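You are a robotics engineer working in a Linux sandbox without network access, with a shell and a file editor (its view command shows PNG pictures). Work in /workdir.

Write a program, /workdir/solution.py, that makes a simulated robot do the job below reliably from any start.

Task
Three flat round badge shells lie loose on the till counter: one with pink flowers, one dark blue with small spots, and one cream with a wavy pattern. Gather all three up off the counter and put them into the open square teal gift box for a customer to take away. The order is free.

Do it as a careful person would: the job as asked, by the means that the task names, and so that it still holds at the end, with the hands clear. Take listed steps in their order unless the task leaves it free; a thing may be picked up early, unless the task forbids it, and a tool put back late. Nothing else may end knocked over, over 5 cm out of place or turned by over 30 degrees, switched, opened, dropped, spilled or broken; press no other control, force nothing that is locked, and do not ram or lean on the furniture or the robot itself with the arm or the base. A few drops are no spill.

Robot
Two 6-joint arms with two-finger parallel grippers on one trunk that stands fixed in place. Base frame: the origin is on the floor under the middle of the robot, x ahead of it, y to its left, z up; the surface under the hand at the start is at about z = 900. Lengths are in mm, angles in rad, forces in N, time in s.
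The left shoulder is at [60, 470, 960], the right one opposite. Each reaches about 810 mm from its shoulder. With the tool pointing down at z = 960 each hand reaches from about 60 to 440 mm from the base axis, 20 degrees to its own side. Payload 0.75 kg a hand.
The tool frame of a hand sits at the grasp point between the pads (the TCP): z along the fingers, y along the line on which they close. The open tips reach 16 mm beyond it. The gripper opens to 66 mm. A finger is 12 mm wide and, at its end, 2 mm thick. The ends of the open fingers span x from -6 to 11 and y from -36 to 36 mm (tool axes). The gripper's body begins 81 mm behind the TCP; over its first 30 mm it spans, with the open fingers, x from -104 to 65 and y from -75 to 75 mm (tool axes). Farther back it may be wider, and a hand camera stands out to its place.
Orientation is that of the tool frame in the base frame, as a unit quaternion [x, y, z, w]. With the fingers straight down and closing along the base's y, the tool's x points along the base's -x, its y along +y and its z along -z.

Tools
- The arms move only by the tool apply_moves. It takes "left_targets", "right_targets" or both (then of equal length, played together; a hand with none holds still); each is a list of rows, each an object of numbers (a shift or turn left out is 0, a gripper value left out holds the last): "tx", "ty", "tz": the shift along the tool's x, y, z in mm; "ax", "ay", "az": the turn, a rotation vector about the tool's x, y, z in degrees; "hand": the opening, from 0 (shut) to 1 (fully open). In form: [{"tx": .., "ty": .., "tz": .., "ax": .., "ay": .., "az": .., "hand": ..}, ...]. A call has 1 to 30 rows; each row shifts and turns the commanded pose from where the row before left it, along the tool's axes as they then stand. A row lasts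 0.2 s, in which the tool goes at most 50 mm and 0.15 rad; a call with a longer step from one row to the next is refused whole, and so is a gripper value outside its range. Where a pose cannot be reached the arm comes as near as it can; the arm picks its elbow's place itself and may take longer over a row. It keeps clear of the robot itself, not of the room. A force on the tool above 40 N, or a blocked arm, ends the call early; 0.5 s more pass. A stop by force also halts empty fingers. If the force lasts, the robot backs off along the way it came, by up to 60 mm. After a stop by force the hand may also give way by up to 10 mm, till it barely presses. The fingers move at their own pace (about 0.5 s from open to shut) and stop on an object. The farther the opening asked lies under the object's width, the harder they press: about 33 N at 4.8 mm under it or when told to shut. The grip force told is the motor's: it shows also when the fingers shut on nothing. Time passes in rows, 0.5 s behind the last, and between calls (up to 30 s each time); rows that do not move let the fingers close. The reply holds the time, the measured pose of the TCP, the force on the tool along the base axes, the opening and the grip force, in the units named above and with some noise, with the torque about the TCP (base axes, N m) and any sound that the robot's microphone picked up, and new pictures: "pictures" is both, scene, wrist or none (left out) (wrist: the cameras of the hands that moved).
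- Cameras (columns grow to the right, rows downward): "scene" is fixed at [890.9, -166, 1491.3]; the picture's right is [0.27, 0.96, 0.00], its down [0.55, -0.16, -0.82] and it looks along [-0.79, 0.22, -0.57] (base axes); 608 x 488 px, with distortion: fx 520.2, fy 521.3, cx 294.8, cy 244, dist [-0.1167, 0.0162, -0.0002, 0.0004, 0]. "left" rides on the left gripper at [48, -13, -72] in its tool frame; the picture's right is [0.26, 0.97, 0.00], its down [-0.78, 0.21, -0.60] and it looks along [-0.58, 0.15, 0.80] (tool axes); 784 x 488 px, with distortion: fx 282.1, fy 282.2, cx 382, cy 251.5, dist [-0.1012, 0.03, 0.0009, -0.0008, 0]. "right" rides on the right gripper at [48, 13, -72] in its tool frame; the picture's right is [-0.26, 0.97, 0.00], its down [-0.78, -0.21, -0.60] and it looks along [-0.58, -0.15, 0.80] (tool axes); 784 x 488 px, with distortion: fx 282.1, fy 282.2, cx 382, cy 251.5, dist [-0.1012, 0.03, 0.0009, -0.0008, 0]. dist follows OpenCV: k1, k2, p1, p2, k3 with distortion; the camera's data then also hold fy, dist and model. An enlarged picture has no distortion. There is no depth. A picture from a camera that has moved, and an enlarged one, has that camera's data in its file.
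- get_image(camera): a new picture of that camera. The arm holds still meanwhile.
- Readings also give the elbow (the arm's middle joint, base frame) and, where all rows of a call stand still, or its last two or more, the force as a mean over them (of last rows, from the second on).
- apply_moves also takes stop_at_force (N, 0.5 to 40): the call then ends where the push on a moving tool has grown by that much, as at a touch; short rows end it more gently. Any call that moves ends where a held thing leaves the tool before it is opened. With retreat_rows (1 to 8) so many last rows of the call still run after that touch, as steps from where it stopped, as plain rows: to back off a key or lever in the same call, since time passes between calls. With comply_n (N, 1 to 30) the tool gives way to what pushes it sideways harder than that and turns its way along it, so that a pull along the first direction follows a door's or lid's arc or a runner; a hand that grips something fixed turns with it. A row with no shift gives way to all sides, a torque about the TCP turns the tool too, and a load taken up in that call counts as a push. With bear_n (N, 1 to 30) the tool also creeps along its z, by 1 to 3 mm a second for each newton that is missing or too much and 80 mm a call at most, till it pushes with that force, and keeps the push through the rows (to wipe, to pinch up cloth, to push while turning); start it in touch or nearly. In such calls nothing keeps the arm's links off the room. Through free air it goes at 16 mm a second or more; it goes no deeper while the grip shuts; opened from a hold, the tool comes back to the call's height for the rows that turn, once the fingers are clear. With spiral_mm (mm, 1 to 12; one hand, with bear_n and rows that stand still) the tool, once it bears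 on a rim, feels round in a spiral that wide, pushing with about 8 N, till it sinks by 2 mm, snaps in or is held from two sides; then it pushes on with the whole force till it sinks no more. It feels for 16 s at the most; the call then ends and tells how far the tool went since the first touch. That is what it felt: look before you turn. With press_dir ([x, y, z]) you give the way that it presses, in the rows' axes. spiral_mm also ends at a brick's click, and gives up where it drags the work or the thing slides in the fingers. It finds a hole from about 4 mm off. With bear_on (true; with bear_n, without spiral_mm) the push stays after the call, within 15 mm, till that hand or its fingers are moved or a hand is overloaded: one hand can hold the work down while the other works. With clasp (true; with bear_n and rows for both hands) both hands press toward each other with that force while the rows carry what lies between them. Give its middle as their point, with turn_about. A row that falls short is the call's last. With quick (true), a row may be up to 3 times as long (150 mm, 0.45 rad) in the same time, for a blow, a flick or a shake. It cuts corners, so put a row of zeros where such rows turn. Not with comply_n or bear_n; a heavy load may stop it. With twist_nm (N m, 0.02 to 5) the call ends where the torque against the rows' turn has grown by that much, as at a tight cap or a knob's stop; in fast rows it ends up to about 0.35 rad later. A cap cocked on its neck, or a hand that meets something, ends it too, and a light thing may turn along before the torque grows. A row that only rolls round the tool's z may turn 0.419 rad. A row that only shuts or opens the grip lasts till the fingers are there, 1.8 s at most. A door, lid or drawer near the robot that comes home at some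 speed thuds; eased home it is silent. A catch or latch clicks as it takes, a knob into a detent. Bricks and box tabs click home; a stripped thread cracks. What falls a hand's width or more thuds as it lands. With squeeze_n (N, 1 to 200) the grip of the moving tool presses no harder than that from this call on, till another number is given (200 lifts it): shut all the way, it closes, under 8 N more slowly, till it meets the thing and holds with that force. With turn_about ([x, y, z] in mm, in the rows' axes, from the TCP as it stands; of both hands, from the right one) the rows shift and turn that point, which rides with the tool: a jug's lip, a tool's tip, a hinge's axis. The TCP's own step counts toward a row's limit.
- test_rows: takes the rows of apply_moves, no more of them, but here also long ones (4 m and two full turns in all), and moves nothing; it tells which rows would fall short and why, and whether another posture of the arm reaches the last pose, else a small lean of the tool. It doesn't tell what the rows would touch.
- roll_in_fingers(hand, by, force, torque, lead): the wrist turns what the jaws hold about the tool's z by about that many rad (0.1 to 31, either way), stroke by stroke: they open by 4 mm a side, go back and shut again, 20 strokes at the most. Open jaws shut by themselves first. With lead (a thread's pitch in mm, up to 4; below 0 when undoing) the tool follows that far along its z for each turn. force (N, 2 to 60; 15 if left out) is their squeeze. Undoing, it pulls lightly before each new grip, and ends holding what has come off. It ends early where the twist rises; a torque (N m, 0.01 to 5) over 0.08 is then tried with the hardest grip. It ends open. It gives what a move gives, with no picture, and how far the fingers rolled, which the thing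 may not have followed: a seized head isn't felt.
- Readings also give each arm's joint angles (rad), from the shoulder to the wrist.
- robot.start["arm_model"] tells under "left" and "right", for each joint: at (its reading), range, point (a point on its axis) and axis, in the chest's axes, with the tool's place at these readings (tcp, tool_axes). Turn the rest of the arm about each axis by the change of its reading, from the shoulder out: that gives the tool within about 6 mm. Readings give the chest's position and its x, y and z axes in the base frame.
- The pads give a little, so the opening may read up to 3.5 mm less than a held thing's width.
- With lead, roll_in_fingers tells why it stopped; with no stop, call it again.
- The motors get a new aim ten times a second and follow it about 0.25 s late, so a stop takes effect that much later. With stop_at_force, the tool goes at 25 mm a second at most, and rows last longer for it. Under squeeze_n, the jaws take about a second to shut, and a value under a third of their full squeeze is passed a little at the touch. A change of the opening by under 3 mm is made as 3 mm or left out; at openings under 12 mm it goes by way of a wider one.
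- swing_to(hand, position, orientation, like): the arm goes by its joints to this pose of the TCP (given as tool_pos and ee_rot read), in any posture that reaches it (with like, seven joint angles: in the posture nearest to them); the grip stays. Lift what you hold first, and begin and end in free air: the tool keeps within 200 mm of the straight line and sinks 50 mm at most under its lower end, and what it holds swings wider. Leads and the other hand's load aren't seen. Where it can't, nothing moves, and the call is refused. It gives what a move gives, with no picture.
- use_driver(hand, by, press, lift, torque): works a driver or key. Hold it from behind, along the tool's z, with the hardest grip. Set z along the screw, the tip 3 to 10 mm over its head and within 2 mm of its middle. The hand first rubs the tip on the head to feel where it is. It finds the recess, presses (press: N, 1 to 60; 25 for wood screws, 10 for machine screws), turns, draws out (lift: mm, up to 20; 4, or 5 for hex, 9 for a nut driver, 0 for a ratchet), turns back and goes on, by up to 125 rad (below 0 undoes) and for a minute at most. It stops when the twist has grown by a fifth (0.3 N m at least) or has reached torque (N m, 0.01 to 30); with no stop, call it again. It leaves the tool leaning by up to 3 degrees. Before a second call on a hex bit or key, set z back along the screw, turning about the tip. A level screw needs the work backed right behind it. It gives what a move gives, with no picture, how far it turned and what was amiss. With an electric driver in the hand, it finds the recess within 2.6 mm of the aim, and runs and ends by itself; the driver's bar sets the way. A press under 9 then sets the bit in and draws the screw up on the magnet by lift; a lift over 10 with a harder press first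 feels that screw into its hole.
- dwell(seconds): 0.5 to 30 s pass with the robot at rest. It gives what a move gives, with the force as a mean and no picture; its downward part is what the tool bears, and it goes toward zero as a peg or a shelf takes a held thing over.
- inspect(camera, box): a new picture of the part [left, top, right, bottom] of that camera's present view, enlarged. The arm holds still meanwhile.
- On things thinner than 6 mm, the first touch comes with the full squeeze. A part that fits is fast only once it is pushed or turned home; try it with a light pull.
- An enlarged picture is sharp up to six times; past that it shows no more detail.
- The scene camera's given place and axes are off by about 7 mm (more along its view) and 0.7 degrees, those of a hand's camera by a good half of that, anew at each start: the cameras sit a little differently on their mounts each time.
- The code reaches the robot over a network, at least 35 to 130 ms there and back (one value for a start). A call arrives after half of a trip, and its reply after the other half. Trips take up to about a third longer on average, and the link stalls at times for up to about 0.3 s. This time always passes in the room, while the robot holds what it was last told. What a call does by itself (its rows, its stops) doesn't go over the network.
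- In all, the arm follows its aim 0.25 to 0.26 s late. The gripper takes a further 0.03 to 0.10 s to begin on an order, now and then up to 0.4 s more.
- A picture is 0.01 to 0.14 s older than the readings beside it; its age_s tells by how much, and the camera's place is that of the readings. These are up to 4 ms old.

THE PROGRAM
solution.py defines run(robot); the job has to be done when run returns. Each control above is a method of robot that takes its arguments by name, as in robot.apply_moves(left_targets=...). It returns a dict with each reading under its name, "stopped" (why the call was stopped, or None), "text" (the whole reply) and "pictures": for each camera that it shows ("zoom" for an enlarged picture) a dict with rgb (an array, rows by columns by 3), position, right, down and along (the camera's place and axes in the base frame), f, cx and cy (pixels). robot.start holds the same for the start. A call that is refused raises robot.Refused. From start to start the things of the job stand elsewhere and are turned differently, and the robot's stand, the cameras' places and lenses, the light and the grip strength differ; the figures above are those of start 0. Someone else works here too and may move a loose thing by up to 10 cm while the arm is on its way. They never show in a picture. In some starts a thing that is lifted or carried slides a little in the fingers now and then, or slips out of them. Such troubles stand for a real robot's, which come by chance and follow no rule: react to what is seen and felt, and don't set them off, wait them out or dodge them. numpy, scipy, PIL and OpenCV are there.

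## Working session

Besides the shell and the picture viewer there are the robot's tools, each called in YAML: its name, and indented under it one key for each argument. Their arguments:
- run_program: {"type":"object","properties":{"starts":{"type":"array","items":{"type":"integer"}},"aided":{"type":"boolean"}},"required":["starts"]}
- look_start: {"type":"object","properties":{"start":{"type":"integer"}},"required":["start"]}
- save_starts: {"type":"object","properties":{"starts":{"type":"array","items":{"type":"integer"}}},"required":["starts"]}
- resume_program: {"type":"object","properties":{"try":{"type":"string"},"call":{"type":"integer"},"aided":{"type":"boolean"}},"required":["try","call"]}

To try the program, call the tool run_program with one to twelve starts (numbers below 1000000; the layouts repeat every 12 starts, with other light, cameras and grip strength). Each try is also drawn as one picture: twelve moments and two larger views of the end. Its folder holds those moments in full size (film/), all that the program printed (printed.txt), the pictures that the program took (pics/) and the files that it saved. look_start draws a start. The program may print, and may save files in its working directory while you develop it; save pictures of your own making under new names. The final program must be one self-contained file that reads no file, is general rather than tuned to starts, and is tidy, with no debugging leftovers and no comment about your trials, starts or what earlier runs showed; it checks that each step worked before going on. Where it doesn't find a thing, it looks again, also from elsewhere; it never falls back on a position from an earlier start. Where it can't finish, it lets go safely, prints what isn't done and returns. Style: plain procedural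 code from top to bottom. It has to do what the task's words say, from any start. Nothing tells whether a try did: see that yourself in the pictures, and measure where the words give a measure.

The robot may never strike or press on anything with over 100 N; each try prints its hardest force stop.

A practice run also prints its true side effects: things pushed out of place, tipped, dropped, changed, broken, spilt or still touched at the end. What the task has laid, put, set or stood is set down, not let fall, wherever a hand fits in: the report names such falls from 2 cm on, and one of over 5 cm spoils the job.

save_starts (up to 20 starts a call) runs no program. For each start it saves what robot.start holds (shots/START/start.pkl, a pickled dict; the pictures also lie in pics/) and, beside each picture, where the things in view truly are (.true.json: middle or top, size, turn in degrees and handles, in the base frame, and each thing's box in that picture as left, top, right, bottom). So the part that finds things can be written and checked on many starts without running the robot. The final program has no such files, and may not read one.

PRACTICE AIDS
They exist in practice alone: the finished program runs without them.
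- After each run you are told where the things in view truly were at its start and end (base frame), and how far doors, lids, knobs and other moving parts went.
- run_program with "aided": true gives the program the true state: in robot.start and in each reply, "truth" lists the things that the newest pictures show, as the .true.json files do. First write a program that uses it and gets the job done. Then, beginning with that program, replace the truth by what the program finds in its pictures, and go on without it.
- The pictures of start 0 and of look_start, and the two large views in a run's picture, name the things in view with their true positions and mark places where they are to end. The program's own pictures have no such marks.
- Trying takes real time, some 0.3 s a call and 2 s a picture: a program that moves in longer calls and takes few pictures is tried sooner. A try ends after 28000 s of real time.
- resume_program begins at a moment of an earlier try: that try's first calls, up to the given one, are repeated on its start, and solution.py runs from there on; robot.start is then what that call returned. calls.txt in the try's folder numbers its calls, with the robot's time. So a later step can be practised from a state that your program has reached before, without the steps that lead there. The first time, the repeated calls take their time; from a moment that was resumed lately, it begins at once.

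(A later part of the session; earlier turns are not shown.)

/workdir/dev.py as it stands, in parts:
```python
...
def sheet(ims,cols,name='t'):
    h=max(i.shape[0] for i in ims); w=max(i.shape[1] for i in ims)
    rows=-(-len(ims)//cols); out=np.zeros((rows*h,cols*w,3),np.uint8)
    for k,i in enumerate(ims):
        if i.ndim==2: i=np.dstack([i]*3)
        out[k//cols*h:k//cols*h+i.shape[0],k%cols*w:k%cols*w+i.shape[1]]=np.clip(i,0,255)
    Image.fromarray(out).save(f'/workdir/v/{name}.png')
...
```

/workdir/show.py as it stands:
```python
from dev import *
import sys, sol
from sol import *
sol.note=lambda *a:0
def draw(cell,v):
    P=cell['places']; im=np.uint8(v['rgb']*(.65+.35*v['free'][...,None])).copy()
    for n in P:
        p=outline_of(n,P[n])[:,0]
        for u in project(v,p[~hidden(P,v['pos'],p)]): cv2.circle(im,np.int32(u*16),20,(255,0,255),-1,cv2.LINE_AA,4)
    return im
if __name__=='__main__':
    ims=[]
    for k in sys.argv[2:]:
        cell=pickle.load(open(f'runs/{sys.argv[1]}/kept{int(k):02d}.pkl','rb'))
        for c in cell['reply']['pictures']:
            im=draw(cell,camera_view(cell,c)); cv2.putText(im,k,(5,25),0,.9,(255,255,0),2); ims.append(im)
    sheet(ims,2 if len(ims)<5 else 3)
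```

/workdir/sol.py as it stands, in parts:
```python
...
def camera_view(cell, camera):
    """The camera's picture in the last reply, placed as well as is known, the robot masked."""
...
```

run_program:
  starts: [24,25,26,27,28,29,30,31,32,33,34,35]

```text
start 24: the program ran to its end; ended at 210 s after 74 calls; force stops 0; side effects: none; picture: runs/009_start24/film.png
truly, at the start (base frame, mm): badge blank middle [287.0, 71.0, 903.0], turned 157.0 degrees; open gift box middle [325.0, -92.0, 940.0], turned 11.0 degrees; badge blank middle [390.0, 60.0, 903.0], turned -90.0 degrees; badge blank middle [470.0, 40.0, 903.0], turned -90.0 degrees; paper carrier bag middle [380.0, -320.0, 1016.0]; order card middle [300.0, 260.0, 900.0], turned -90.0 degrees; receipt printer lid middle [545.0, 205.0, 1004.0], turned to -0.0 degrees (shut 0.0, open 95.0); pen middle [520.0, -200.0, 905.0], turned -78.0 degrees; receipt printer middle [493.0, 170.0, 939.0], turned -90.0 degrees; gift card middle [264.0, 420.0, 930.0], turned -90.0 degrees; gift card middle [287.0, 420.0, 930.0], turned -90.0 degrees; gift card holder middle [275.0, 420.0, 911.0], turned -90.0 degrees; card terminal middle [430.0, 420.0, 935.0], turned -90.0 degrees
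truly, at the end (base frame, mm): badge blank middle [352.0, -85.0, 907.0], turned 106.0 degrees; open gift box middle [325.0, -92.0, 940.0], turned 11.0 degrees; badge blank middle [330.0, -138.0, 907.0], turned -105.0 degrees; badge blank middle [333.0, -129.0, 914.0], turned -146.0 degrees; paper carrier bag middle [380.0, -320.0, 1016.0]; order card middle [300.0, 260.0, 900.0], turned -90.0 degrees; receipt printer lid middle [545.0, 205.0, 1004.0], turned to -0.0 degrees (shut 0.0, open 95.0); gift card middle [264.0, 420.0, 930.0], turned -90.0 degrees; gift card middle [287.0, 420.0, 930.0], turned -90.0 degrees; gift card holder middle [275.0, 420.0, 911.0], turned -90.0 degrees; receipt printer middle [493.0, 170.0, 939.0], turned -90.0 degrees; pen middle [520.0, -200.0, 905.0], turned -78.0 degrees; card terminal middle [430.0, 420.0, 935.0], turned -90.0 degrees
truly, parts that move: receipt printer lid turns from 0 (shut) to 95 (open) degrees: -0 at the start, -0 to -0 on the way, -0 at the end; till rolls drawer slides from 0 (shut) to 390 (open) mm: 0 at the start, 0 to 0 on the way, 0 at the end; string drawer slides from 0 (shut) to 390 (open) mm: 0 at the start, 0 to 0 on the way, 0 at the end
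In the box: ['flowered', 'dark blue', 'cream']

start 25: the program ran to its end; ended at 221 s after 84 calls; force stops 1, the hardest at 40 N; side effects: none; picture: runs/009_start25/film.png
truly, at the start (base frame, mm): badge blank middle [315.0, 184.0, 904.0], turned 0.0 degrees; open gift box middle [348.0, -162.0, 940.0], turned 87.0 degrees; badge blank middle [390.0, 60.0, 903.0], turned -90.0 degrees; badge blank middle [470.0, 40.0, 903.0], turned -90.0 degrees; paper carrier bag middle [382.0, -323.0, 1016.0]; order card middle [300.0, 260.0, 900.0], turned -90.0 degrees; receipt printer lid middle [545.0, 205.0, 1004.0], turned to -0.0 degrees (shut 0.0, open 95.0); pen middle [520.0, -200.0, 905.0], turned -78.0 degrees; receipt printer middle [493.0, 170.0, 939.0], turned -90.0 degrees; gift card middle [264.0, 420.0, 930.0], turned -90.0 degrees; gift card middle [287.0, 420.0, 930.0], turned -90.0 degrees; gift card holder middle [275.0, 420.0, 911.0], turned -90.0 degrees; card terminal middle [430.0, 420.0, 935.0], turned -90.0 degrees; till roll middle [650.0, 0.0, 928.0], turned -90.0 degrees
truly, at the end (base frame, mm): badge blank middle [325.0, 70.0, 903.0], turned -68.0 degrees; open gift box middle [348.0, -162.0, 940.0], turned 87.0 degrees; badge blank middle [347.0, -130.0, 907.0], turned -80.0 degrees; badge blank middle [378.0, -165.0, 912.0], turned -132.0 degrees; order card middle [300.0, 257.0, 900.0], turned -90.0 degrees; paper carrier bag middle [382.0, -323.0, 1016.0]; gift card middle [264.0, 420.0, 930.0], turned -90.0 degrees; gift card middle [287.0, 420.0, 930.0], turned -90.0 degrees; gift card holder middle [275.0, 420.0, 911.0], turned -90.0 degrees; receipt printer lid middle [545.0, 205.0, 1004.0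], turned to -0.0 degrees (shut 0.0, open 95.0); pen middle [520.0, -200.0, 905.0], turned -78.0 degrees; receipt printer middle [493.0, 170.0, 939.0], turned -90.0 degrees; card terminal middle [430.0, 420.0, 935.0], turned -90.0 degrees
truly, parts that move: receipt printer lid turns from 0 (shut) to 95 (open) degrees: -0 at the start, -0 to -0 on the way, -0 at the end; till rolls drawer slides from 0 (shut) to 390 (open) mm: 0 at the start, 0 to 0 on the way, 0 at the end; string drawer slides from 0 (shut) to 390 (open) mm: 0 at the start, 0 to 0 on the way, 0 at the end
In the box: ['dark blue', 'cream']

start 26: the program ran to its end; ended at 178 s after 67 calls; force stops 0; side effects: none; picture: runs/009_start26/film.png
truly, at the start (base frame, mm): badge blank middle [302.0, 124.0, 903.0], turned 176.0 degrees; open gift box middle [353.0, -146.0, 940.0], turned -171.0 degrees; badge blank middle [390.0, 60.0, 903.0], turned -90.0 degrees; badge blank middle [472.0, -1.0, 903.0], turned 168.0 degrees; paper carrier bag middle [380.0, -320.0, 1016.0]; order card middle [300.0, 260.0, 900.0], turned -90.0 degrees; receipt printer lid middle [545.0, 205.0, 1004.0], turned to -0.0 degrees (shut 0.0, open 95.0); receipt printer middle [493.0, 170.0, 939.0], turned -90.0 degrees; gift card middle [264.0, 420.0, 930.0], turned -90.0 degrees; gift card middle [286.0, 420.0, 930.0], turned -90.0 degrees; gift card holder middle [275.0, 420.0, 911.0], turned -90.0 degrees; card terminal middle [430.0, 420.0, 935.0], turned -90.0 degrees; pen middle [520.0, -200.0, 905.0], turned -78.0 degrees
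truly, at the end (base frame, mm): badge blank middle [360.0, -157.0, 912.0], turned -149.0 degrees; open gift box middle [353.0, -143.0, 940.0], turned -170.0 degrees; badge blank middle [349.0, -110.0, 907.0], turned -42.0 degrees; badge blank middle [317.0, -143.0, 915.0], turned 154.0 degrees; paper carrier bag middle [383.0, -319.0, 1016.0]; order card middle [300.0, 260.0, 900.0], turned -90.0 degrees; receipt printer lid middle [545.0, 205.0, 1004.0], turned to -0.0 degrees (shut 0.0, open 95.0); gift card middle [264.0, 420.0, 930.0], turned -90.0 degrees; gift card middle [286.0, 420.0, 930.0], turned -90.0 degrees; receipt printer middle [493.0, 170.0, 939.0], turned -90.0 degrees; gift card holder middle [275.0, 420.0, 911.0], turned -90.0 degrees; pen middle [520.0, -200.0, 905.0], turned -78.0 degrees; card terminal middle [430.0, 420.0, 935.0], turned -90.0 degrees
truly, parts that move: receipt printer lid turns from 0 (shut) to 95 (open) degrees: -0 at the start, -0 to -0 on the way, -0 at the end; till rolls drawer slides from 0 (shut) to 390 (open) mm: 0 at the start, 0 to 0 on the way, 0 at the end; string drawer slides from 0 (shut) to 390 (open) mm: 0 at the start, 0 to 0 on the way, 0 at the end
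In the box: ['flowered', 'dark blue', 'cream']

start 27: the program ran to its end; ended at 140 s after 53 calls; force stops 0; side effects: none; picture: runs/009_start27/film.png
truly, at the start (base frame, mm): badge blank middle [327.0, 61.0, 903.0], turned -43.0 degrees; open gift box middle [395.0, -184.0, 940.0], turned -138.0 degrees; badge blank middle [440.0, 10.0, 903.0], turned -90.0 degrees; badge blank middle [520.0, -10.0, 903.0], turned -90.0 degrees; order card middle [350.0, 210.0, 900.0], turned -90.0 degrees; paper carrier bag middle [430.0, -370.0, 1016.0]; receipt printer lid middle [595.0, 155.0, 1004.0], turned to -0.0 degrees (shut 0.0, open 95.0); gift card middle [314.0, 370.0, 930.0], turned -90.0 degrees; gift card middle [337.0, 370.0, 930.0], turned -90.0 degrees; gift card holder middle [325.0, 370.0, 911.0], turned -90.0 degrees; receipt printer middle [543.0, 120.0, 939.0], turned -90.0 degrees; pen middle [570.0, -250.0, 905.0], turned -78.0 degrees; card terminal middle [480.0, 370.0, 935.0], turned -90.0 degrees
truly, at the end (base frame, mm): badge blank middle [423.0, -164.0, 907.0], turned -65.0 degrees; open gift box middle [395.0, -184.0, 940.0], turned -138.0 degrees; badge blank middle [380.0, -197.0, 911.0], turned -96.0 degrees; badge blank middle [421.0, -213.0, 915.0], turned -175.0 degrees; order card middle [350.0, 210.0, 900.0], turned -90.0 degrees; gift card middle [314.0, 370.0, 930.0], turned -90.0 degrees; gift card middle [337.0, 370.0, 930.0], turned -90.0 degrees; gift card holder middle [325.0, 370.0, 911.0], turned -90.0 degrees; paper carrier bag middle [430.0, -370.0, 1016.0]; receipt printer lid middle [595.0, 155.0, 1004.0], turned to -0.0 degrees (shut 0.0, open 95.0); card terminal middle [480.0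, 370.0, 935.0], turned -90.0 degrees; receipt printer middle [543.0, 120.0, 939.0], turned -90.0 degrees
truly, parts that move: receipt printer lid turns from 0 (shut) to 95 (open) degrees: -0 at the start, -0 to -0 on the way, -0 at the end; till rolls drawer slides from 0 (shut) to 390 (open) mm: 0 at the start, 0 to 0 on the way, 0 at the end; till cash key slides from 0 (shut) to 5 (open) mm: -0 at the start, -0 to -0 on the way, -0 at the end; string drawer slides from 0 (shut) to 390 (open) mm: 0 at the start, 0 to 0 on the way, 0 at the end
In the box: ['flowered', 'dark blue', 'cream']

start 28: the program ran to its end; ended at 207 s after 76 calls; force stops 0; side effects: none; picture: runs/009_start28/film.png
truly, at the start (base frame, mm): badge blank middle [267.0, 74.0, 903.0], turned 164.0 degrees; open gift box middle [323.0, -131.0, 940.0], turned -24.0 degrees; badge blank middle [390.0, 60.0, 903.0], turned -90.0 degrees; badge blank middle [470.0, 40.0, 903.0], turned -90.0 degrees; paper carrier bag middle [380.0, -320.0, 1016.0]; order card middle [300.0, 260.0, 900.0], turned -90.0 degrees; receipt printer lid middle [545.0, 205.0, 1004.0], turned to -0.0 degrees (shut 0.0, open 95.0); receipt printer middle [493.0, 170.0, 939.0], turned -90.0 degrees; gift card middle [264.0, 420.0, 930.0], turned -90.0 degrees; gift card middle [286.0, 420.0, 930.0], turned -90.0 degrees; gift card holder middle [275.0, 420.0, 911.0], turned -90.0 degrees; pen middle [520.0, -200.0, 905.0], turned -78.0 degrees; card terminal middle [430.0, 420.0, 935.0], turned -90.0 degrees
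truly, at the end (base frame, mm): badge blank middle [322.0, -138.0, 913.0], turned 174.0 degrees; open gift box middle [324.0, -131.0, 940.0], turned -24.0 degrees; badge blank middle [337.0, -105.0, 907.0], turned -82.0 degrees; badge blank middle [309.0, -165.0, 914.0], turned -57.0 degrees; paper carrier bag middle [380.0, -320.0, 1016.0]; order card middle [300.0, 260.0, 900.0], turned -90.0 degrees; receipt printer lid middle [545.0, 205.0, 1004.0], turned to -0.0 degrees (shut 0.0, open 95.0); gift card middle [264.0, 420.0, 930.0], turned -90.0 degrees; gift card middle [286.0, 420.0, 930.0], turned -90.0 degrees; receipt printer middle [493.0, 170.0, 939.0], turned -90.0 degrees; gift card holder middle [275.0, 420.0, 911.0], turned -90.0 degrees; pen middle [520.0, -200.0, 905.0], turned -78.0 degrees; card terminal middle [430.0, 420.0, 935.0], turned -90.0 degrees
truly, parts that move: receipt printer lid turns from 0 (shut) to 95 (open) degrees: -0 at the start, -0 to -0 on the way, -0 at the end; till rolls drawer slides from 0 (shut) to 390 (open) mm: 0 at the start, 0 to 0 on the way, 0 at the end; string drawer slides from 0 (shut) to 390 (open) mm: 0 at the start, 0 to 0 on the way, 0 at the end
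In the box: ['flowered', 'dark blue', 'cream']

start 29: the program ran to its end; ended at 261 s after 92 calls; force stops 0; side effects: none; picture: runs/009_start29/film.png
truly, at the start (base frame, mm): badge blank middle [336.0, -12.0, 903.0], turned -54.0 degrees; open gift box middle [368.0, -165.0, 940.0], turned 4.0 degrees; badge blank middle [302.0, 174.0, 903.0], turned -95.0 degrees; badge blank middle [477.0, 15.0, 903.0], turned -138.0 degrees; paper carrier bag middle [380.0, -320.0, 1016.0]; order card middle [300.0, 260.0, 900.0], turned -90.0 degrees; receipt printer lid middle [545.0, 205.0, 1004.0], turned to -0.0 degrees (shut 0.0, open 95.0); pen middle [520.0, -200.0, 905.0], turned -78.0 degrees; receipt printer middle [493.0, 170.0, 939.0], turned -90.0 degrees; gift card middle [264.0, 420.0, 930.0], turned -90.0 degrees; gift card middle [287.0, 420.0, 930.0], turned -90.0 degrees; gift card holder middle [275.0, 420.0, 911.0], turned -90.0 degrees; card terminal middle [430.0, 420.0, 935.0], turned -90.0 degrees
truly, at the end (base frame, mm): badge blank middle [371.0, -130.0, 907.0], turned -19.0 degrees; open gift box middle [371.0, -164.0, 940.0], turned 4.0 degrees; badge blank middle [379.0, -166.0, 913.0], turned -88.0 degrees; badge blank middle [337.0, -169.0, 915.0], turned -140.0 degrees; paper carrier bag middle [380.0, -320.0, 1016.0]; order card middle [300.0, 260.0, 900.0], turned -90.0 degrees; receipt printer lid middle [545.0, 205.0, 1004.0], turned to -0.0 degrees (shut 0.0, open 95.0); gift card middle [264.0, 420.0, 930.0], turned -90.0 degrees; gift card middle [287.0, 420.0, 930.0], turned -90.0 degrees; receipt printer middle [493.0, 170.0, 939.0], turned -90.0 degrees; gift card holder middle [275.0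, 420.0, 911.0], turned -90.0 degrees; pen middle [520.0, -200.0, 905.0], turned -78.0 degrees; card terminal middle [430.0, 420.0, 935.0], turned -90.0 degrees
truly, parts that move: receipt printer lid turns from 0 (shut) to 95 (open) degrees: -0 at the start, -0 to -0 on the way, -0 at the end; till rolls drawer slides from 0 (shut) to 390 (open) mm: 0 at the start, 0 to 0 on the way, 0 at the end; string drawer slides from 0 (shut) to 390 (open) mm: 0 at the start, 0 to 0 on the way, 0 at the end
In the box: ['flowered', 'dark blue', 'cream']

start 30: the program ran to its end; ended at 190 s after 68 calls; force stops 0; side effects: none; picture: runs/009_start30/film.png
truly, at the start (base frame, mm): badge blank middle [352.0, -15.0, 903.0], turned 8.0 degrees; open gift box middle [299.0, -154.0, 940.0], turned -94.0 degrees; badge blank middle [390.0, 60.0, 903.0], turned -90.0 degrees; badge blank middle [473.0, -52.0, 903.0], turned 110.0 degrees; paper carrier bag middle [380.0, -320.0, 1016.0]; gift card middle [287.0, 420.0, 930.0], turned -90.0 degrees; gift card middle [264.0, 420.0, 930.0], turned -90.0 degrees; gift card holder middle [275.0, 420.0, 911.0], turned -90.0 degrees; till cash key middle [350.0, 700.0, 1046.0], slid to -0.0 (shut 0.0, open 5.0); card terminal middle [430.0, 420.0, 935.0], turned -90.0 degrees; till no sale key middle [445.0, 700.0, 1046.0], slid to -0.0 (shut 0.0, open 5.0); till card key middle [350.0, 770.0, 1046.0], slid to -0.0 (shut 0.0, open 5.0); order card middle [300.0, 260.0, 900.0], turned -90.0 degrees; pen middle [520.0, -200.0, 905.0], turned -78.0 degrees; till void key middle [445.0, 770.0, 1046.0], slid to -0.0 (shut 0.0, open 5.0); receipt printer lid middle [545.0, 205.0, 1004.0], turned to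 -0.0 degrees (shut 0.0, open 95.0)
truly, at the end (base frame, mm): badge blank middle [298.0, -171.0, 912.0], turned 3.0 degrees; open gift box middle [300.0, -153.0, 940.0], turned -94.0 degrees; badge blank middle [300.0, -126.0, 907.0], turned -67.0 degrees; badge blank middle [339.0, -157.0, 915.0], turned 114.0 degrees; order card middle [300.0, 260.0, 900.0], turned -90.0 degrees; paper carrier bag middle [380.0, -320.0, 1016.0]; receipt printer lid middle [545.0, 205.0, 1004.0], turned to -0.0 degrees (shut 0.0, open 95.0); gift card middle [264.0, 420.0, 930.0], turned -90.0 degrees; gift card middle [287.0, 420.0, 930.0], turned -90.0 degrees; gift card holder middle [275.0, 420.0, 911.0], turned -90.0 degrees; receipt printer middle [493.0, 170.0, 939.0], turned -90.0 degrees; pen middle [520.0, -200.0, 905.0], turned -78.0 degrees; card terminal middle [430.0, 420.0, 935.0], turned -90.0 degrees
truly, parts that move: till cash key slides from 0 (shut) to 5 (open) mm: -0 at the start, -0 to -0 on the way, -0 at the end; till no sale key slides from 0 (shut) to 5 (open) mm: -0 at the start, -0 to -0 on the way, -0 at the end; till card key slides from 0 (shut) to 5 (open) mm: -0 at the start, -0 to -0 on the way, -0 at the end; till void key slides from 0 (shut) to 5 (open) mm: -0 at the start, -0 to -0 on the way, -0 at the end; receipt printer lid turns from 0 (shut) to 95 (open) degrees: -0 at the start, -0 to -0 on the way, -0 at the end; till rolls drawer slides from 0 (shut) to 390 (open) mm: 0 at the start, 0 to 0 on the way, 0 at the end; string drawer slides from 0 (shut) to 390 (open) mm: 0 at the start, 0 to 0 on the way, 0 at the end
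In the box: ['flowered', 'dark blue', 'cream']

start 31: the program ran to its end; ended at 202 s after 73 calls; force stops 0; side effects: none; picture: runs/009_start31/film.png
truly, at the start (base frame, mm): badge blank middle [265.0, 136.0, 903.0], turned 126.0 degrees; open gift box middle [343.0, -135.0, 940.0], turned 2.0 degrees; badge blank middle [393.0, 24.0, 903.0], turned -78.0 degrees; badge blank middle [470.0, 40.0, 903.0], turned -90.0 degrees; paper carrier bag middle [380.0, -320.0, 1016.0]; order card middle [300.0, 260.0, 900.0], turned -90.0 degrees; receipt printer lid middle [545.0, 205.0, 1004.0], turned to -0.0 degrees (shut 0.0, open 95.0); gift card middle [264.0, 420.0, 930.0], turned -90.0 degrees; receipt printer middle [493.0, 170.0, 939.0], turned -90.0 degrees; gift card middle [286.0, 420.0, 930.0], turned -90.0 degrees; gift card holder middle [275.0, 420.0, 911.0], turned -90.0 degrees; card terminal middle [430.0, 420.0, 935.0], turned -90.0 degrees; pen middle [520.0, -200.0, 905.0], turned -78.0 degrees
truly, at the end (base frame, mm): badge blank middle [344.0, -100.0, 907.0], turned 147.0 degrees; open gift box middle [343.0, -135.0, 940.0], turned 2.0 degrees; badge blank middle [308.0, -135.0, 913.0], turned -141.0 degrees; badge blank middle [346.0, -159.0, 907.0], turned -41.0 degrees; paper carrier bag middle [380.0, -320.0, 1016.0]; order card middle [300.0, 260.0, 900.0], turned -90.0 degrees; receipt printer lid middle [545.0, 205.0, 1004.0], turned to -0.0 degrees (shut 0.0, open 95.0); gift card middle [264.0, 420.0, 930.0], turned -90.0 degrees; gift card middle [286.0, 420.0, 930.0], turned -90.0 degrees; gift card holder middle [275.0, 420.0, 911.0], turned -90.0 degrees; receipt printer middle [493.0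, 170.0, 939.0], turned -90.0 degrees; pen middle [520.0, -200.0, 905.0], turned -78.0 degrees; card terminal middle [430.0, 420.0, 935.0], turned -90.0 degrees
truly, parts that move: receipt printer lid turns from 0 (shut) to 95 (open) degrees: -0 at the start, -0 to -0 on the way, -0 at the end; till rolls drawer slides from 0 (shut) to 390 (open) mm: 0 at the start, 0 to 0 on the way, 0 at the end; string drawer slides from 0 (shut) to 390 (open) mm: 0 at the start, 0 to 0 on the way, 0 at the end
In the box: ['flowered', 'dark blue', 'cream']

start 32: the program ran to its end; ended at 164 s after 61 calls; force stops 0; side effects: none; picture: runs/009_start32/film.png
truly, at the start (base frame, mm): badge blank middle [291.0, 23.0, 903.0], turned -7.0 degrees; open gift box middle [326.0, -140.0, 940.0], turned -154.0 degrees; badge blank middle [410.0, 27.0, 903.0], turned 179.0 degrees; badge blank middle [470.0, 40.0, 903.0], turned -90.0 degrees; gift card middle [287.0, 420.0, 930.0], turned -90.0 degrees; gift card middle [264.0, 420.0, 930.0], turned -90.0 degrees; gift card holder middle [275.0, 420.0, 911.0], turned -90.0 degrees; till cash key middle [350.0, 700.0, 1046.0], slid to -0.0 (shut 0.0, open 5.0); card terminal middle [430.0, 420.0, 935.0], turned -90.0 degrees; paper carrier bag middle [380.0, -320.0, 1016.0]; till no sale key middle [445.0, 700.0, 1046.0], slid to -0.0 (shut 0.0, open 5.0); till card key middle [350.0, 770.0, 1046.0], slid to -0.0 (shut 0.0, open 5.0); order card middle [300.0, 260.0, 900.0], turned -90.0 degrees; pen middle [520.0, -200.0, 905.0], turned -78.0 degrees; receipt printer lid middle [545.0, 205.0, 1004.0], turned to -0.0 degrees (shut 0.0, open 95.0); till three key middle [373.0, 847.0, 1046.0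], slid to -0.0 (shut 0.0, open 5.0)
truly, at the end (base frame, mm): badge blank middle [357.0, -123.0, 907.0], turned -60.0 degrees; open gift box middle [326.0, -138.0, 940.0], turned -154.0 degrees; badge blank middle [313.0, -145.0, 911.0], turned 145.0 degrees; badge blank middle [326.0, -137.0, 921.0], turned -91.0 degrees; paper carrier bag middle [380.0, -320.0, 1016.0]; order card middle [300.0, 260.0, 900.0], turned -90.0 degrees; receipt printer lid middle [545.0, 205.0, 1004.0], turned to -0.0 degrees (shut 0.0, open 95.0); gift card middle [264.0, 420.0, 930.0], turned -90.0 degrees; gift card middle [287.0, 420.0, 930.0], turned -90.0 degrees; receipt printer middle [493.0, 170.0, 939.0], turned -90.0 degrees; gift card holder middle [275.0, 420.0, 911.0], turned -90.0 degrees; pen middle [520.0, -200.0, 905.0], turned -78.0 degrees; card terminal middle [430.0, 420.0, 935.0], turned -90.0 degrees
truly, parts that move: till cash key slides from 0 (shut) to 5 (open) mm: -0 at the start, -0 to -0 on the way, -0 at the end; till no sale key slides from 0 (shut) to 5 (open) mm: -0 at the start, -0 to -0 on the way, -0 at the end; till card key slides from 0 (shut) to 5 (open) mm: -0 at the start, -0 to -0 on the way, -0 at the end; receipt printer lid turns from 0 (shut) to 95 (open) degrees: -0 at the start, -0 to -0 on the way, -0 at the end; till three key slides from 0 (shut) to 5 (open) mm: -0 at the start, -0 to -0 on the way, -0 at the end; till rolls drawer slides from 0 (shut) to 390 (open) mm: 0 at the start, 0 to 0 on the way, 0 at the end; string drawer slides from 0 (shut) to 390 (open) mm: 0 at the start, 0 to 0 on the way, 0 at the end
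In the box: ['flowered', 'dark blue', 'cream']

start 33: the program ran to its end; ended at 343 s after 123 calls; force stops 0; side effects: none; picture: runs/009_start33/film.png
truly, at the start (base frame, mm): badge blank middle [262.0, 178.0, 903.0], turned -88.0 degrees; open gift box middle [339.0, -99.0, 940.0], turned 10.0 degrees; badge blank middle [390.0, 60.0, 903.0], turned -90.0 degrees; badge blank middle [470.0, 40.0, 903.0], turned -90.0 degrees; paper carrier bag middle [380.0, -320.0, 1016.0]; order card middle [300.0, 260.0, 900.0], turned -90.0 degrees; receipt printer lid middle [545.0, 205.0, 1004.0], turned to -0.0 degrees (shut 0.0, open 95.0); receipt printer middle [493.0, 170.0, 939.0], turned -90.0 degrees; gift card middle [286.0, 420.0, 930.0], turned -90.0 degrees; gift card middle [264.0, 420.0, 930.0], turned -90.0 degrees; gift card holder middle [275.0, 420.0, 911.0], turned -90.0 degrees; card terminal middle [430.0, 420.0, 935.0], turned -90.0 degrees; pen middle [520.0, -200.0, 905.0], turned -78.0 degrees
truly, at the end (base frame, mm): badge blank middle [337.0, -66.0, 907.0], turned -62.0 degrees; open gift box middle [339.0, -99.0, 940.0], turned 10.0 degrees; badge blank middle [308.0, -102.0, 912.0], turned -161.0 degrees; badge blank middle [345.0, -115.0, 916.0], turned -18.0 degrees; paper carrier bag middle [380.0, -320.0, 1016.0]; order card middle [300.0, 260.0, 900.0], turned -90.0 degrees; receipt printer lid middle [544.0, 205.0, 1004.0], turned to -0.0 degrees (shut 0.0, open 95.0); gift card middle [264.0, 420.0, 930.0], turned -90.0 degrees; gift card middle [286.0, 420.0, 930.0], turned -90.0 degrees; receipt printer middle [493.0, 171.0, 939.0], turned -90.0 degrees; gift card holder middle [275.0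, 420.0, 911.0], turned -90.0 degrees; pen middle [520.0, -200.0, 905.0], turned -78.0 degrees; card terminal middle [430.0, 420.0, 935.0], turned -90.0 degrees
truly, parts that move: receipt printer lid turns from 0 (shut) to 95 (open) degrees: -0 at the start, -0 to -0 on the way, -0 at the end; till rolls drawer slides from 0 (shut) to 390 (open) mm: 0 at the start, 0 to 0 on the way, 0 at the end; string drawer slides from 0 (shut) to 390 (open) mm: 0 at the start, 0 to 0 on the way, 0 at the end
In the box: ['flowered', 'dark blue', 'cream']

start 34: the program ran to its end; ended at 176 s after 62 calls; force stops 0; side effects: none; picture: runs/009_start34/film.png
truly, at the start (base frame, mm): badge blank middle [355.0, 175.0, 903.0], turned 17.0 degrees; open gift box middle [358.0, -78.0, 940.0], turned 98.0 degrees; badge blank middle [440.0, 110.0, 903.0], turned -90.0 degrees; badge blank middle [520.0, 90.0, 903.0], turned -90.0 degrees; paper carrier bag middle [430.0, -270.0, 1016.0]; order card middle [350.0, 310.0, 900.0], turned -90.0 degrees; receipt printer lid middle [595.0, 255.0, 1004.0], turned to -0.0 degrees (shut 0.0, open 95.0); gift card middle [314.0, 470.0, 930.0], turned -90.0 degrees; gift card middle [336.0, 470.0, 930.0], turned -90.0 degrees; receipt printer middle [543.0, 220.0, 939.0], turned -90.0 degrees; gift card holder middle [325.0, 470.0, 911.0], turned -90.0 degrees; card terminal middle [480.0, 470.0, 935.0], turned -90.0 degrees
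truly, at the end (base frame, mm): badge blank middle [385.0, -76.0, 907.0], turned -40.0 degrees; open gift box middle [359.0, -78.0, 940.0], turned 98.0 degrees; badge blank middle [356.0, -45.0, 912.0], turned -128.0 degrees; badge blank middle [345.0, -52.0, 918.0], turned 168.0 degrees; paper carrier bag middle [430.0, -270.0, 1016.0]; order card middle [350.0, 310.0, 900.0], turned -90.0 degrees; receipt printer lid middle [595.0, 255.0, 1004.0], turned to -0.0 degrees (shut 0.0, open 95.0); gift card middle [314.0, 470.0, 930.0], turned -90.0 degrees; gift card middle [336.0, 470.0, 930.0], turned -90.0 degrees; pen middle [570.0, -150.0, 905.0], turned -78.0 degrees; gift card holder middle [325.0, 470.0, 911.0], turned -90.0 degrees; receipt printer middle [543.0, 220.0, 939.0], turned -90.0 degrees
truly, parts that move: receipt printer lid turns from 0 (shut) to 95 (open) degrees: -0 at the start, -0 to -0 on the way, -0 at the end; till rolls drawer slides from 0 (shut) to 390 (open) mm: 0 at the start, 0 to 0 on the way, 0 at the end; string drawer slides from 0 (shut) to 390 (open) mm: 0 at the start, 0 to 0 on the way, 0 at the end
In the box: ['flowered', 'dark blue', 'cream']

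start 35: the program ran to its end; ended at 168 s after 61 calls; force stops 0; side effects: none; picture: runs/009_start35/film.png
truly, at the start (base frame, mm): badge blank middle [298.0, 49.0, 903.0], turned 115.0 degrees; open gift box middle [314.0, -200.0, 940.0], turned 179.0 degrees; badge blank middle [390.0, 10.0, 903.0], turned -90.0 degrees; badge blank middle [470.0, -10.0, 903.0], turned -90.0 degrees; paper carrier bag middle [393.0, -355.0, 1016.0]; order card middle [300.0, 210.0, 900.0], turned -90.0 degrees; receipt printer lid middle [545.0, 155.0, 1004.0], turned to -0.0 degrees (shut 0.0, open 95.0); pen middle [520.0, -250.0, 905.0], turned -78.0 degrees; gift card middle [264.0, 370.0, 930.0], turned -90.0 degrees; gift card middle [286.0, 370.0, 930.0], turned -90.0 degrees; receipt printer middle [493.0, 120.0, 939.0], turned -90.0 degrees; gift card holder middle [275.0, 370.0, 911.0], turned -90.0 degrees; card terminal middle [430.0, 370.0, 935.0], turned -90.0 degrees; till roll middle [650.0, -50.0, 928.0], turned -90.0 degrees; till rolls drawer middle [420.0, -150.0, 735.0], slid to 0.0 (shut 0.0, open 390.0)
truly, at the end (base frame, mm): badge blank middle [319.0, -201.0, 914.0], turned 136.0 degrees; open gift box middle [314.0, -200.0, 940.0], turned 179.0 degrees; badge blank middle [317.0, -165.0, 907.0], turned -57.0 degrees; badge blank middle [314.0, -153.0, 918.0], turned -41.0 degrees; order card middle [300.0, 210.0, 900.0], turned -90.0 degrees; receipt printer lid middle [545.0, 155.0, 1004.0], turned to -0.0 degrees (shut 0.0, open 95.0); paper carrier bag middle [393.0, -355.0, 1016.0]; gift card middle [264.0, 370.0, 930.0], turned -90.0 degrees; gift card middle [286.0, 370.0, 930.0], turned -90.0 degrees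; gift card holder middle [275.0, 370.0, 911.0], turned -90.0 degrees; receipt printer middle [493.0, 120.0, 939.0], turned -90.0 degrees; card terminal middle [430.0, 370.0, 935.0], turned -90.0 degrees; pen middle [520.0, -250.0, 905.0], turned -78.0 degrees
truly, parts that move: receipt printer lid turns from 0 (shut) to 95 (open) degrees: -0 at the start, -0 to -0 on the way, -0 at the end; till rolls drawer slides from 0 (shut) to 390 (open) mm: 0 at the start, 0 to 0 on the way, 0 at the end; till cash key slides from 0 (shut) to 5 (open) mm: -0 at the start, -0 to -0 on the way, -0 at the end; string drawer slides from 0 (shut) to 390 (open) mm: 0 at the start, 0 to 0 on the way, 0 at the end
In the box: ['flowered', 'dark blue', 'cream']
```

```bash
cd /workdir
cp solution.py v/solution_009.py
cat > ev.sh <<'EOF'
#!/bin/sh
for d in "$@"; do echo "== $d"; grep -E '^(JOB|SURVEY|NO |NOT|STOP|BOX|SPOT|tight|LAID .*\[\])' $d/notes.txt | sed -E "s/^SURVEY (\w+) ([0-9]+) .*/S(\1,\2)/; s/array\(//; s/\.[0-9]+//g; s/ +/ /g; s/^JOB \('(\w+)[^']*', '(.)\w+', \[([^]]*)\]\), (.).*/\nJOB \1 \2 \4/; s/\. / /g; s/^LAID.*/NOTSEEN/; s/SPOT /to /" | tr '\n' ';' | cut -c1-900; echo; done
EOF
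chmod +x ev.sh; ./ev.sh runs/009_*
```

```text
== runs/009_start24
S(True,51);;JOB flowered r T;to True [359 -88 903 11 5 ];;JOB dark l T;to True [ 335 -124 912 -78 25 ];S(True,75);;JOB cream l T;STOPPED stopped in row 7 (left hand): the held thing left the tool; the commanded pose is now the measured one;NOT HELD 0 22;S(True,71);;JOB cream l T;to True [ 336 -127 912 -79 25 ];S(True,95);

== runs/009_start25
S(True,58);;JOB flowered l F;to False [276 -2 900 -65 0 ];STOPPED stopped in row 8 (left hand): the held thing left the tool; the commanded pose is now the measured one;NOT HELD 0 16;S(True,42);;JOB dark r T;STOPPED stopped in row 9 (right hand): the held thing left the tool; the commanded pose is now the measured one;NOT HELD 0 16;S(True,42);;JOB dark r T;to True [ 357 -127 903 87 0 ];;JOB cream r T;to True [ 385 -162 912 -2 25 ];JOB None;S(True,79);JOB None;S(True,97);JOB None;S(True,125);JOB None;S(True,84);JOB None;S(True,100);JOB None;STOPPED stopped in row 11 (right hand): the force on the tool passed its limit at 40 N (the readings are from after the stop); the commanded pose is now the measured one;S(True,108);

== runs/009_start26
S(True,46);;JOB dark r T;to True [ 348 -115 903 99 0 ];;JOB flowered r T;NO DISC;S(True,63);;JOB flowered r T;to True [ 356 -163 910 99 -5 ];;JOB cream r T;to True [ 316 -149 910 8 5 ];to True [ 321 -148 910 8 0 ];S(True,90);

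== runs/009_start27
S(True,36);;JOB flowered r T;to True [ 427 -164 903 42 10 ];;JOB dark r T;to True [ 389 -197 910 43 0 ];;JOB cream r T;to True [ 422 -217 911 -47 15 ];S(True,75);

== runs/009_start28
S(True,42);;JOB flowered r T;NO DISC;S(True,49);;JOB dark r T;to True [ 339 -104 903 66 5 ];;JOB flowered l F;to False [276 61 900 -62 0 ];;JOB flowered r T;to True [ 320 -146 910 66 0 ];;JOB cream r T;to True [ 313 -160 910 66 0 ];S(True,97);

== runs/009_start29
S(True,70);;JOB flowered r T;to True [ 365 -126 903 94 0 ];;JOB dark l F;to False [297 82 900 -58 0 ];;JOB dark r T;NO DISC;S(True,63);;JOB dark l F;to False [276 -2 900 -65 0 ];;JOB dark r T;to True [ 372 -158 910 94 -5 ];;JOB cream r T;to True [ 339 -158 911 4 15 ];S(True,90);

== runs/009_start30
S(True,51);;JOB dark r T;NO DISC;S(True,54);;JOB dark r T;to True [ 305 -132 903 86 5 ];;JOB flowered r T;NO DISC;S(True,86);;JOB flowered r T;to True [ 302 -187 910 86 -5 ];;JOB cream r T;to True [ 340 -175 911 -3 15 ];S(True,131);

== runs/009_start31
S(True,69);;JOB flowered r T;to True [ 345 -105 903 92 5 ];;JOB cream r T;to True [ 348 -153 910 92 0 ];;JOB dark l F;to False [297 19 900 -62 5 ];;JOB dark r T;to True [ 312 -141 910 2 0 ];S(True,103);

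== runs/009_start32
S(True,55);;JOB flowered r T;to True [ 356 -126 903 26 0 ];;JOB dark r T;NO DISC;S(True,55);;JOB dark r T;to True [ 312 -146 910 25 0 ];;JOB cream r T;to True [ 329 -142 910 26 5 ];S(True,100);

== runs/009_start33
S(True,83);;JOB flowered l F;to False [276 61 900 -62 0 ];;JOB flowered r T;to True [337 -70 903 99 5 ];;JOB dark l F;to False [276 61 900 -62 0 ];;JOB dark r T;NO DISC;S(True,87);;JOB dark l F;to False [276 61 900 -62 0 ];;JOB dark r T;to True [ 313 -105 910 9 0 ];;JOB cream l F;to False [276 61 900 -62 10 ];;JOB cream r T;to True [ 343 -118 910 99 0 ];;JOB dark r T;NO DISC;S(True,120);

== runs/009_start34
S(True,64);;JOB flowered l F;NO DISC;S(True,61);;JOB flowered r T;to True [387 -82 904 7 15 ];;JOB dark l T;to True [351 -52 910 -82 10 ];;JOB cream l T;to True [354 -70 912 -83 25 ];STOPPED stopped in row 4 (left hand): the held thing left the tool; the commanded pose is now the measured one;NOT HELD 0 25;S(True,113);

== runs/009_start35
S(True,49);;JOB flowered r T;NO DISC;S(True,56);;JOB dark r T;to True [ 316 -169 903 89 5 ];;JOB flowered r T;to True [ 315 -204 910 89 -5 ];;JOB cream r T;to True [ 312 -171 910 89 5 ];S(True,132);
```

```bash
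cd /workdir && grep -n -A6 'NOT HELD' runs/009_start25/notes.txt | cut -c1-200 | head -20; grep -n -B4 -A3 'force on the tool' runs/009_start25/notes.txt | cut -c1-220; grep -n -A1 kept runs/009_start25/notes.txt | grep -B1 'disc' | grep kept | tr '\n' ' '
```

```text
61:NOT HELD 0.0 16.8
62-  at left [ 150.  320. 1190.  -52.    0.] off [-4.6  9.   9.9  0.7  2.9] lag [ -4.  -8.   4.  -4.  -0. -15.] [0 1 1 0 0 0] F [ 1. -2. -9.] t 50.4
63-  at left [ 255.  140. 1185.  -17.   13.] off [ 0.4 -0.6  0.3  0.2  0.1] lag [ 2.  5. 12.  0. -1.  3.] [1 0 1 0 0 1] F [ -6.  17. -18.] t 54.0
64-  at right [ 245. -110. 1185.   15.   14.] off [ 0.1  1.1 -0.9 -0.2 -0.2] lag [-5. 10.  5.  6. -0. -2.] [0 0 1 1 0 0] F [ -6. -18. -18.] t 57.0
65-kept 7
66-disc scene [325.08  74.51 905.  ] 0.23 -0.26 -0.32 0.0 0.0 0.0 False 0.0
67-disc scene [470.35  44.28 905.  ] 0.4 -0.24 -0.27 0.0 0.01 0.0 True 0.16
--
114:NOT HELD 0.0 16.1
115-  at right [ 366.   17. 1005.   59.   24.] off [-2.2  1.8 -0.1 -0.  -0.1] lag [-1. 27.  5. -0.  2. -2.] [0 1 1 0 0 0] F [ 3.  4. -6.] t 85.7
116-  at right [ 150. -320. 1190.   52.    0.] off [-3.  -6.2  2.5  0.   1.8] lag [ 6. -9. 20. -7. -9.  2.] [0 1 1 0 0 0] F [  2.   2. -10.] t 90.7
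117-  at left [ 255.  140. 1185.  -17.   13.] off [ 1.  -2.3 -2.9 -0.2 -0.5] lag [ 6. 14.  9. -7. -4.  6.] [1 0 1 0 0 1] F [ -6.  16. -17.] t 94.3
118-  at right [ 245. -110. 1185.   15.   14.] off [-0.6 -1.2  0.8 -0.2 -0. ] lag [-3. -5. 24.  5. -6. -2.] [0 0 1 1 0 0] F [ -5. -18. -18.] t 97.4
119-kept 13
120-disc scene [328.91  72.44 905.  ] 0.23 -0.26 -0.32 0.0 0.0 0.0 False 0.0
339-align right [ 5.8  6.6  1.  -1.2  1.  -0.1] | box 0.68 [237 151 179] [1.7 0.1 0.2]; prin 0.68 [93 98 43] [-1.6 -1.9  1.4]; dark 0.52 [44  6 90] [0.6 2.3 1.7]; crea 0.80 [40  9 81] [ 1.3  1.5 -1.9];
340-refit bag [ 408.07 -328.68    0.05] 0.57 74 [0.55 0.18 0.21]
341-SURVEY True 100 {'printer': [554.34, 174.5, 0.01], 'box': [371.64, -166.39, 1.53], 'bag': [408.07, -328.68, 0.05], 'dark blue': [371.6, -127.76, 914.48], 'cream': [385.93, -172.11, 903.71]}
342-JOB None
343:STOPPED stopped in row 11 (right hand): the force on the tool passed its limit at 40 N (the readings are from after the stop); the commanded pose is now the measured one
344-  at left [ 230.  200. 1190.  -74.    6.] off [ 1.8  3.6  1.6 -0.   0.1] lag [15. 33. -5. -1. -2. 10.] [1 1 0 0 0 0] F [  9. -12.  13.] t 219.9
345-kept 41
346-disc scene [342.58  68.48 905.  ] 0.25 -0.26 -0.32 0.0 0.0 0.0 False 0.0
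3:kept 1 65:kept 7 119:kept 13 243:kept 36 265:kept 37 288:kept 38 305:kept 39 325:kept 40 345:kept 41 
```

```bash
cd /workdir && python - <<'EOF'
from dev import *
import sol
from sol import *
from show import draw
ims=[]
for k,cs in((7,('scene','left','right')),(41,('scene','left','right'))):
    cell=pickle.load(open(f'runs/009_start25/kept{k:02d}.pkl','rb'))
    for c in cs: ims.append(draw(cell,camera_view(cell,c))[:,:700])
    print(cell['reply']['right_tool_pos'],cell['reply']['right_joint angles'],cell['reply']['left_tool_pos'])
sheet(ims,3)
EOF
grep -n 'at right' runs/009_start25/notes.txt | tail -5 | cut -c1-200; tail -4 runs/009_start25/calls.txt | cut -c1-300
```

```text
[240.3, -101.6, 1200.6] [1.223, 0.171, 0.0, 0.888, -0.234, 1.888, 0.841] [257.6, 135.0, 1203.4]
[249.6, -51.9, 1151.3] [1.176, 0.557, 0.0, 0.422, -0.086, 2.157, 1.648] [230.8, 189.2, 1201.1]
241:  at right [ 245. -110. 1185.   15.   14.] off [ 1.   0.1 -1.  -0.1  0.1] lag [-1. -1. 21. -1. -2.  3.] [0 0 1 0 0 1] F [ -5. -19. -18.] t 173.4
264:  at right [ 270. -130. 1170.   52.    9.] off [-0.2  0.4 -2.3  0.1 -0.2] lag [ 1. -2. 13.  0. -7.  3.] [1 0 0 0 0 1] F [-6. -7. -5.] t 184.3
286:  at right [ 240.  -80. 1180.  -23.    9.] off [ 0.4 -2.7 -5.6 -0.1  0.3] lag [ -1. -58. 131.  12. -82.  15.] [0 0 1 1 0 0] F [ 1. -4. -2.] t 192.8
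303:  at right [ 245. -110. 1185.   15.   14.] off [-14.3  29.4 -12.  -37.8  -3.6] lag [  51.  278. -354.  -20.  229.  674.] [1 1 0 0 1 1] F [-2. -8. -9.] t 198.7
324:  at right [ 270. -130. 1170.   52.    9.] off [-27.6  17.8 -46.8 -37.7  -6.8] lag [  73.  -23.  168.   24. -110.  749.] [1 0 0 0 0 1] F [ 4. 12. 12.] t 210.3
81 211.1 s apply_moves
82 217.9 s apply_moves
83 219.9 s apply_moves
84 220.6 s apply_moves
```

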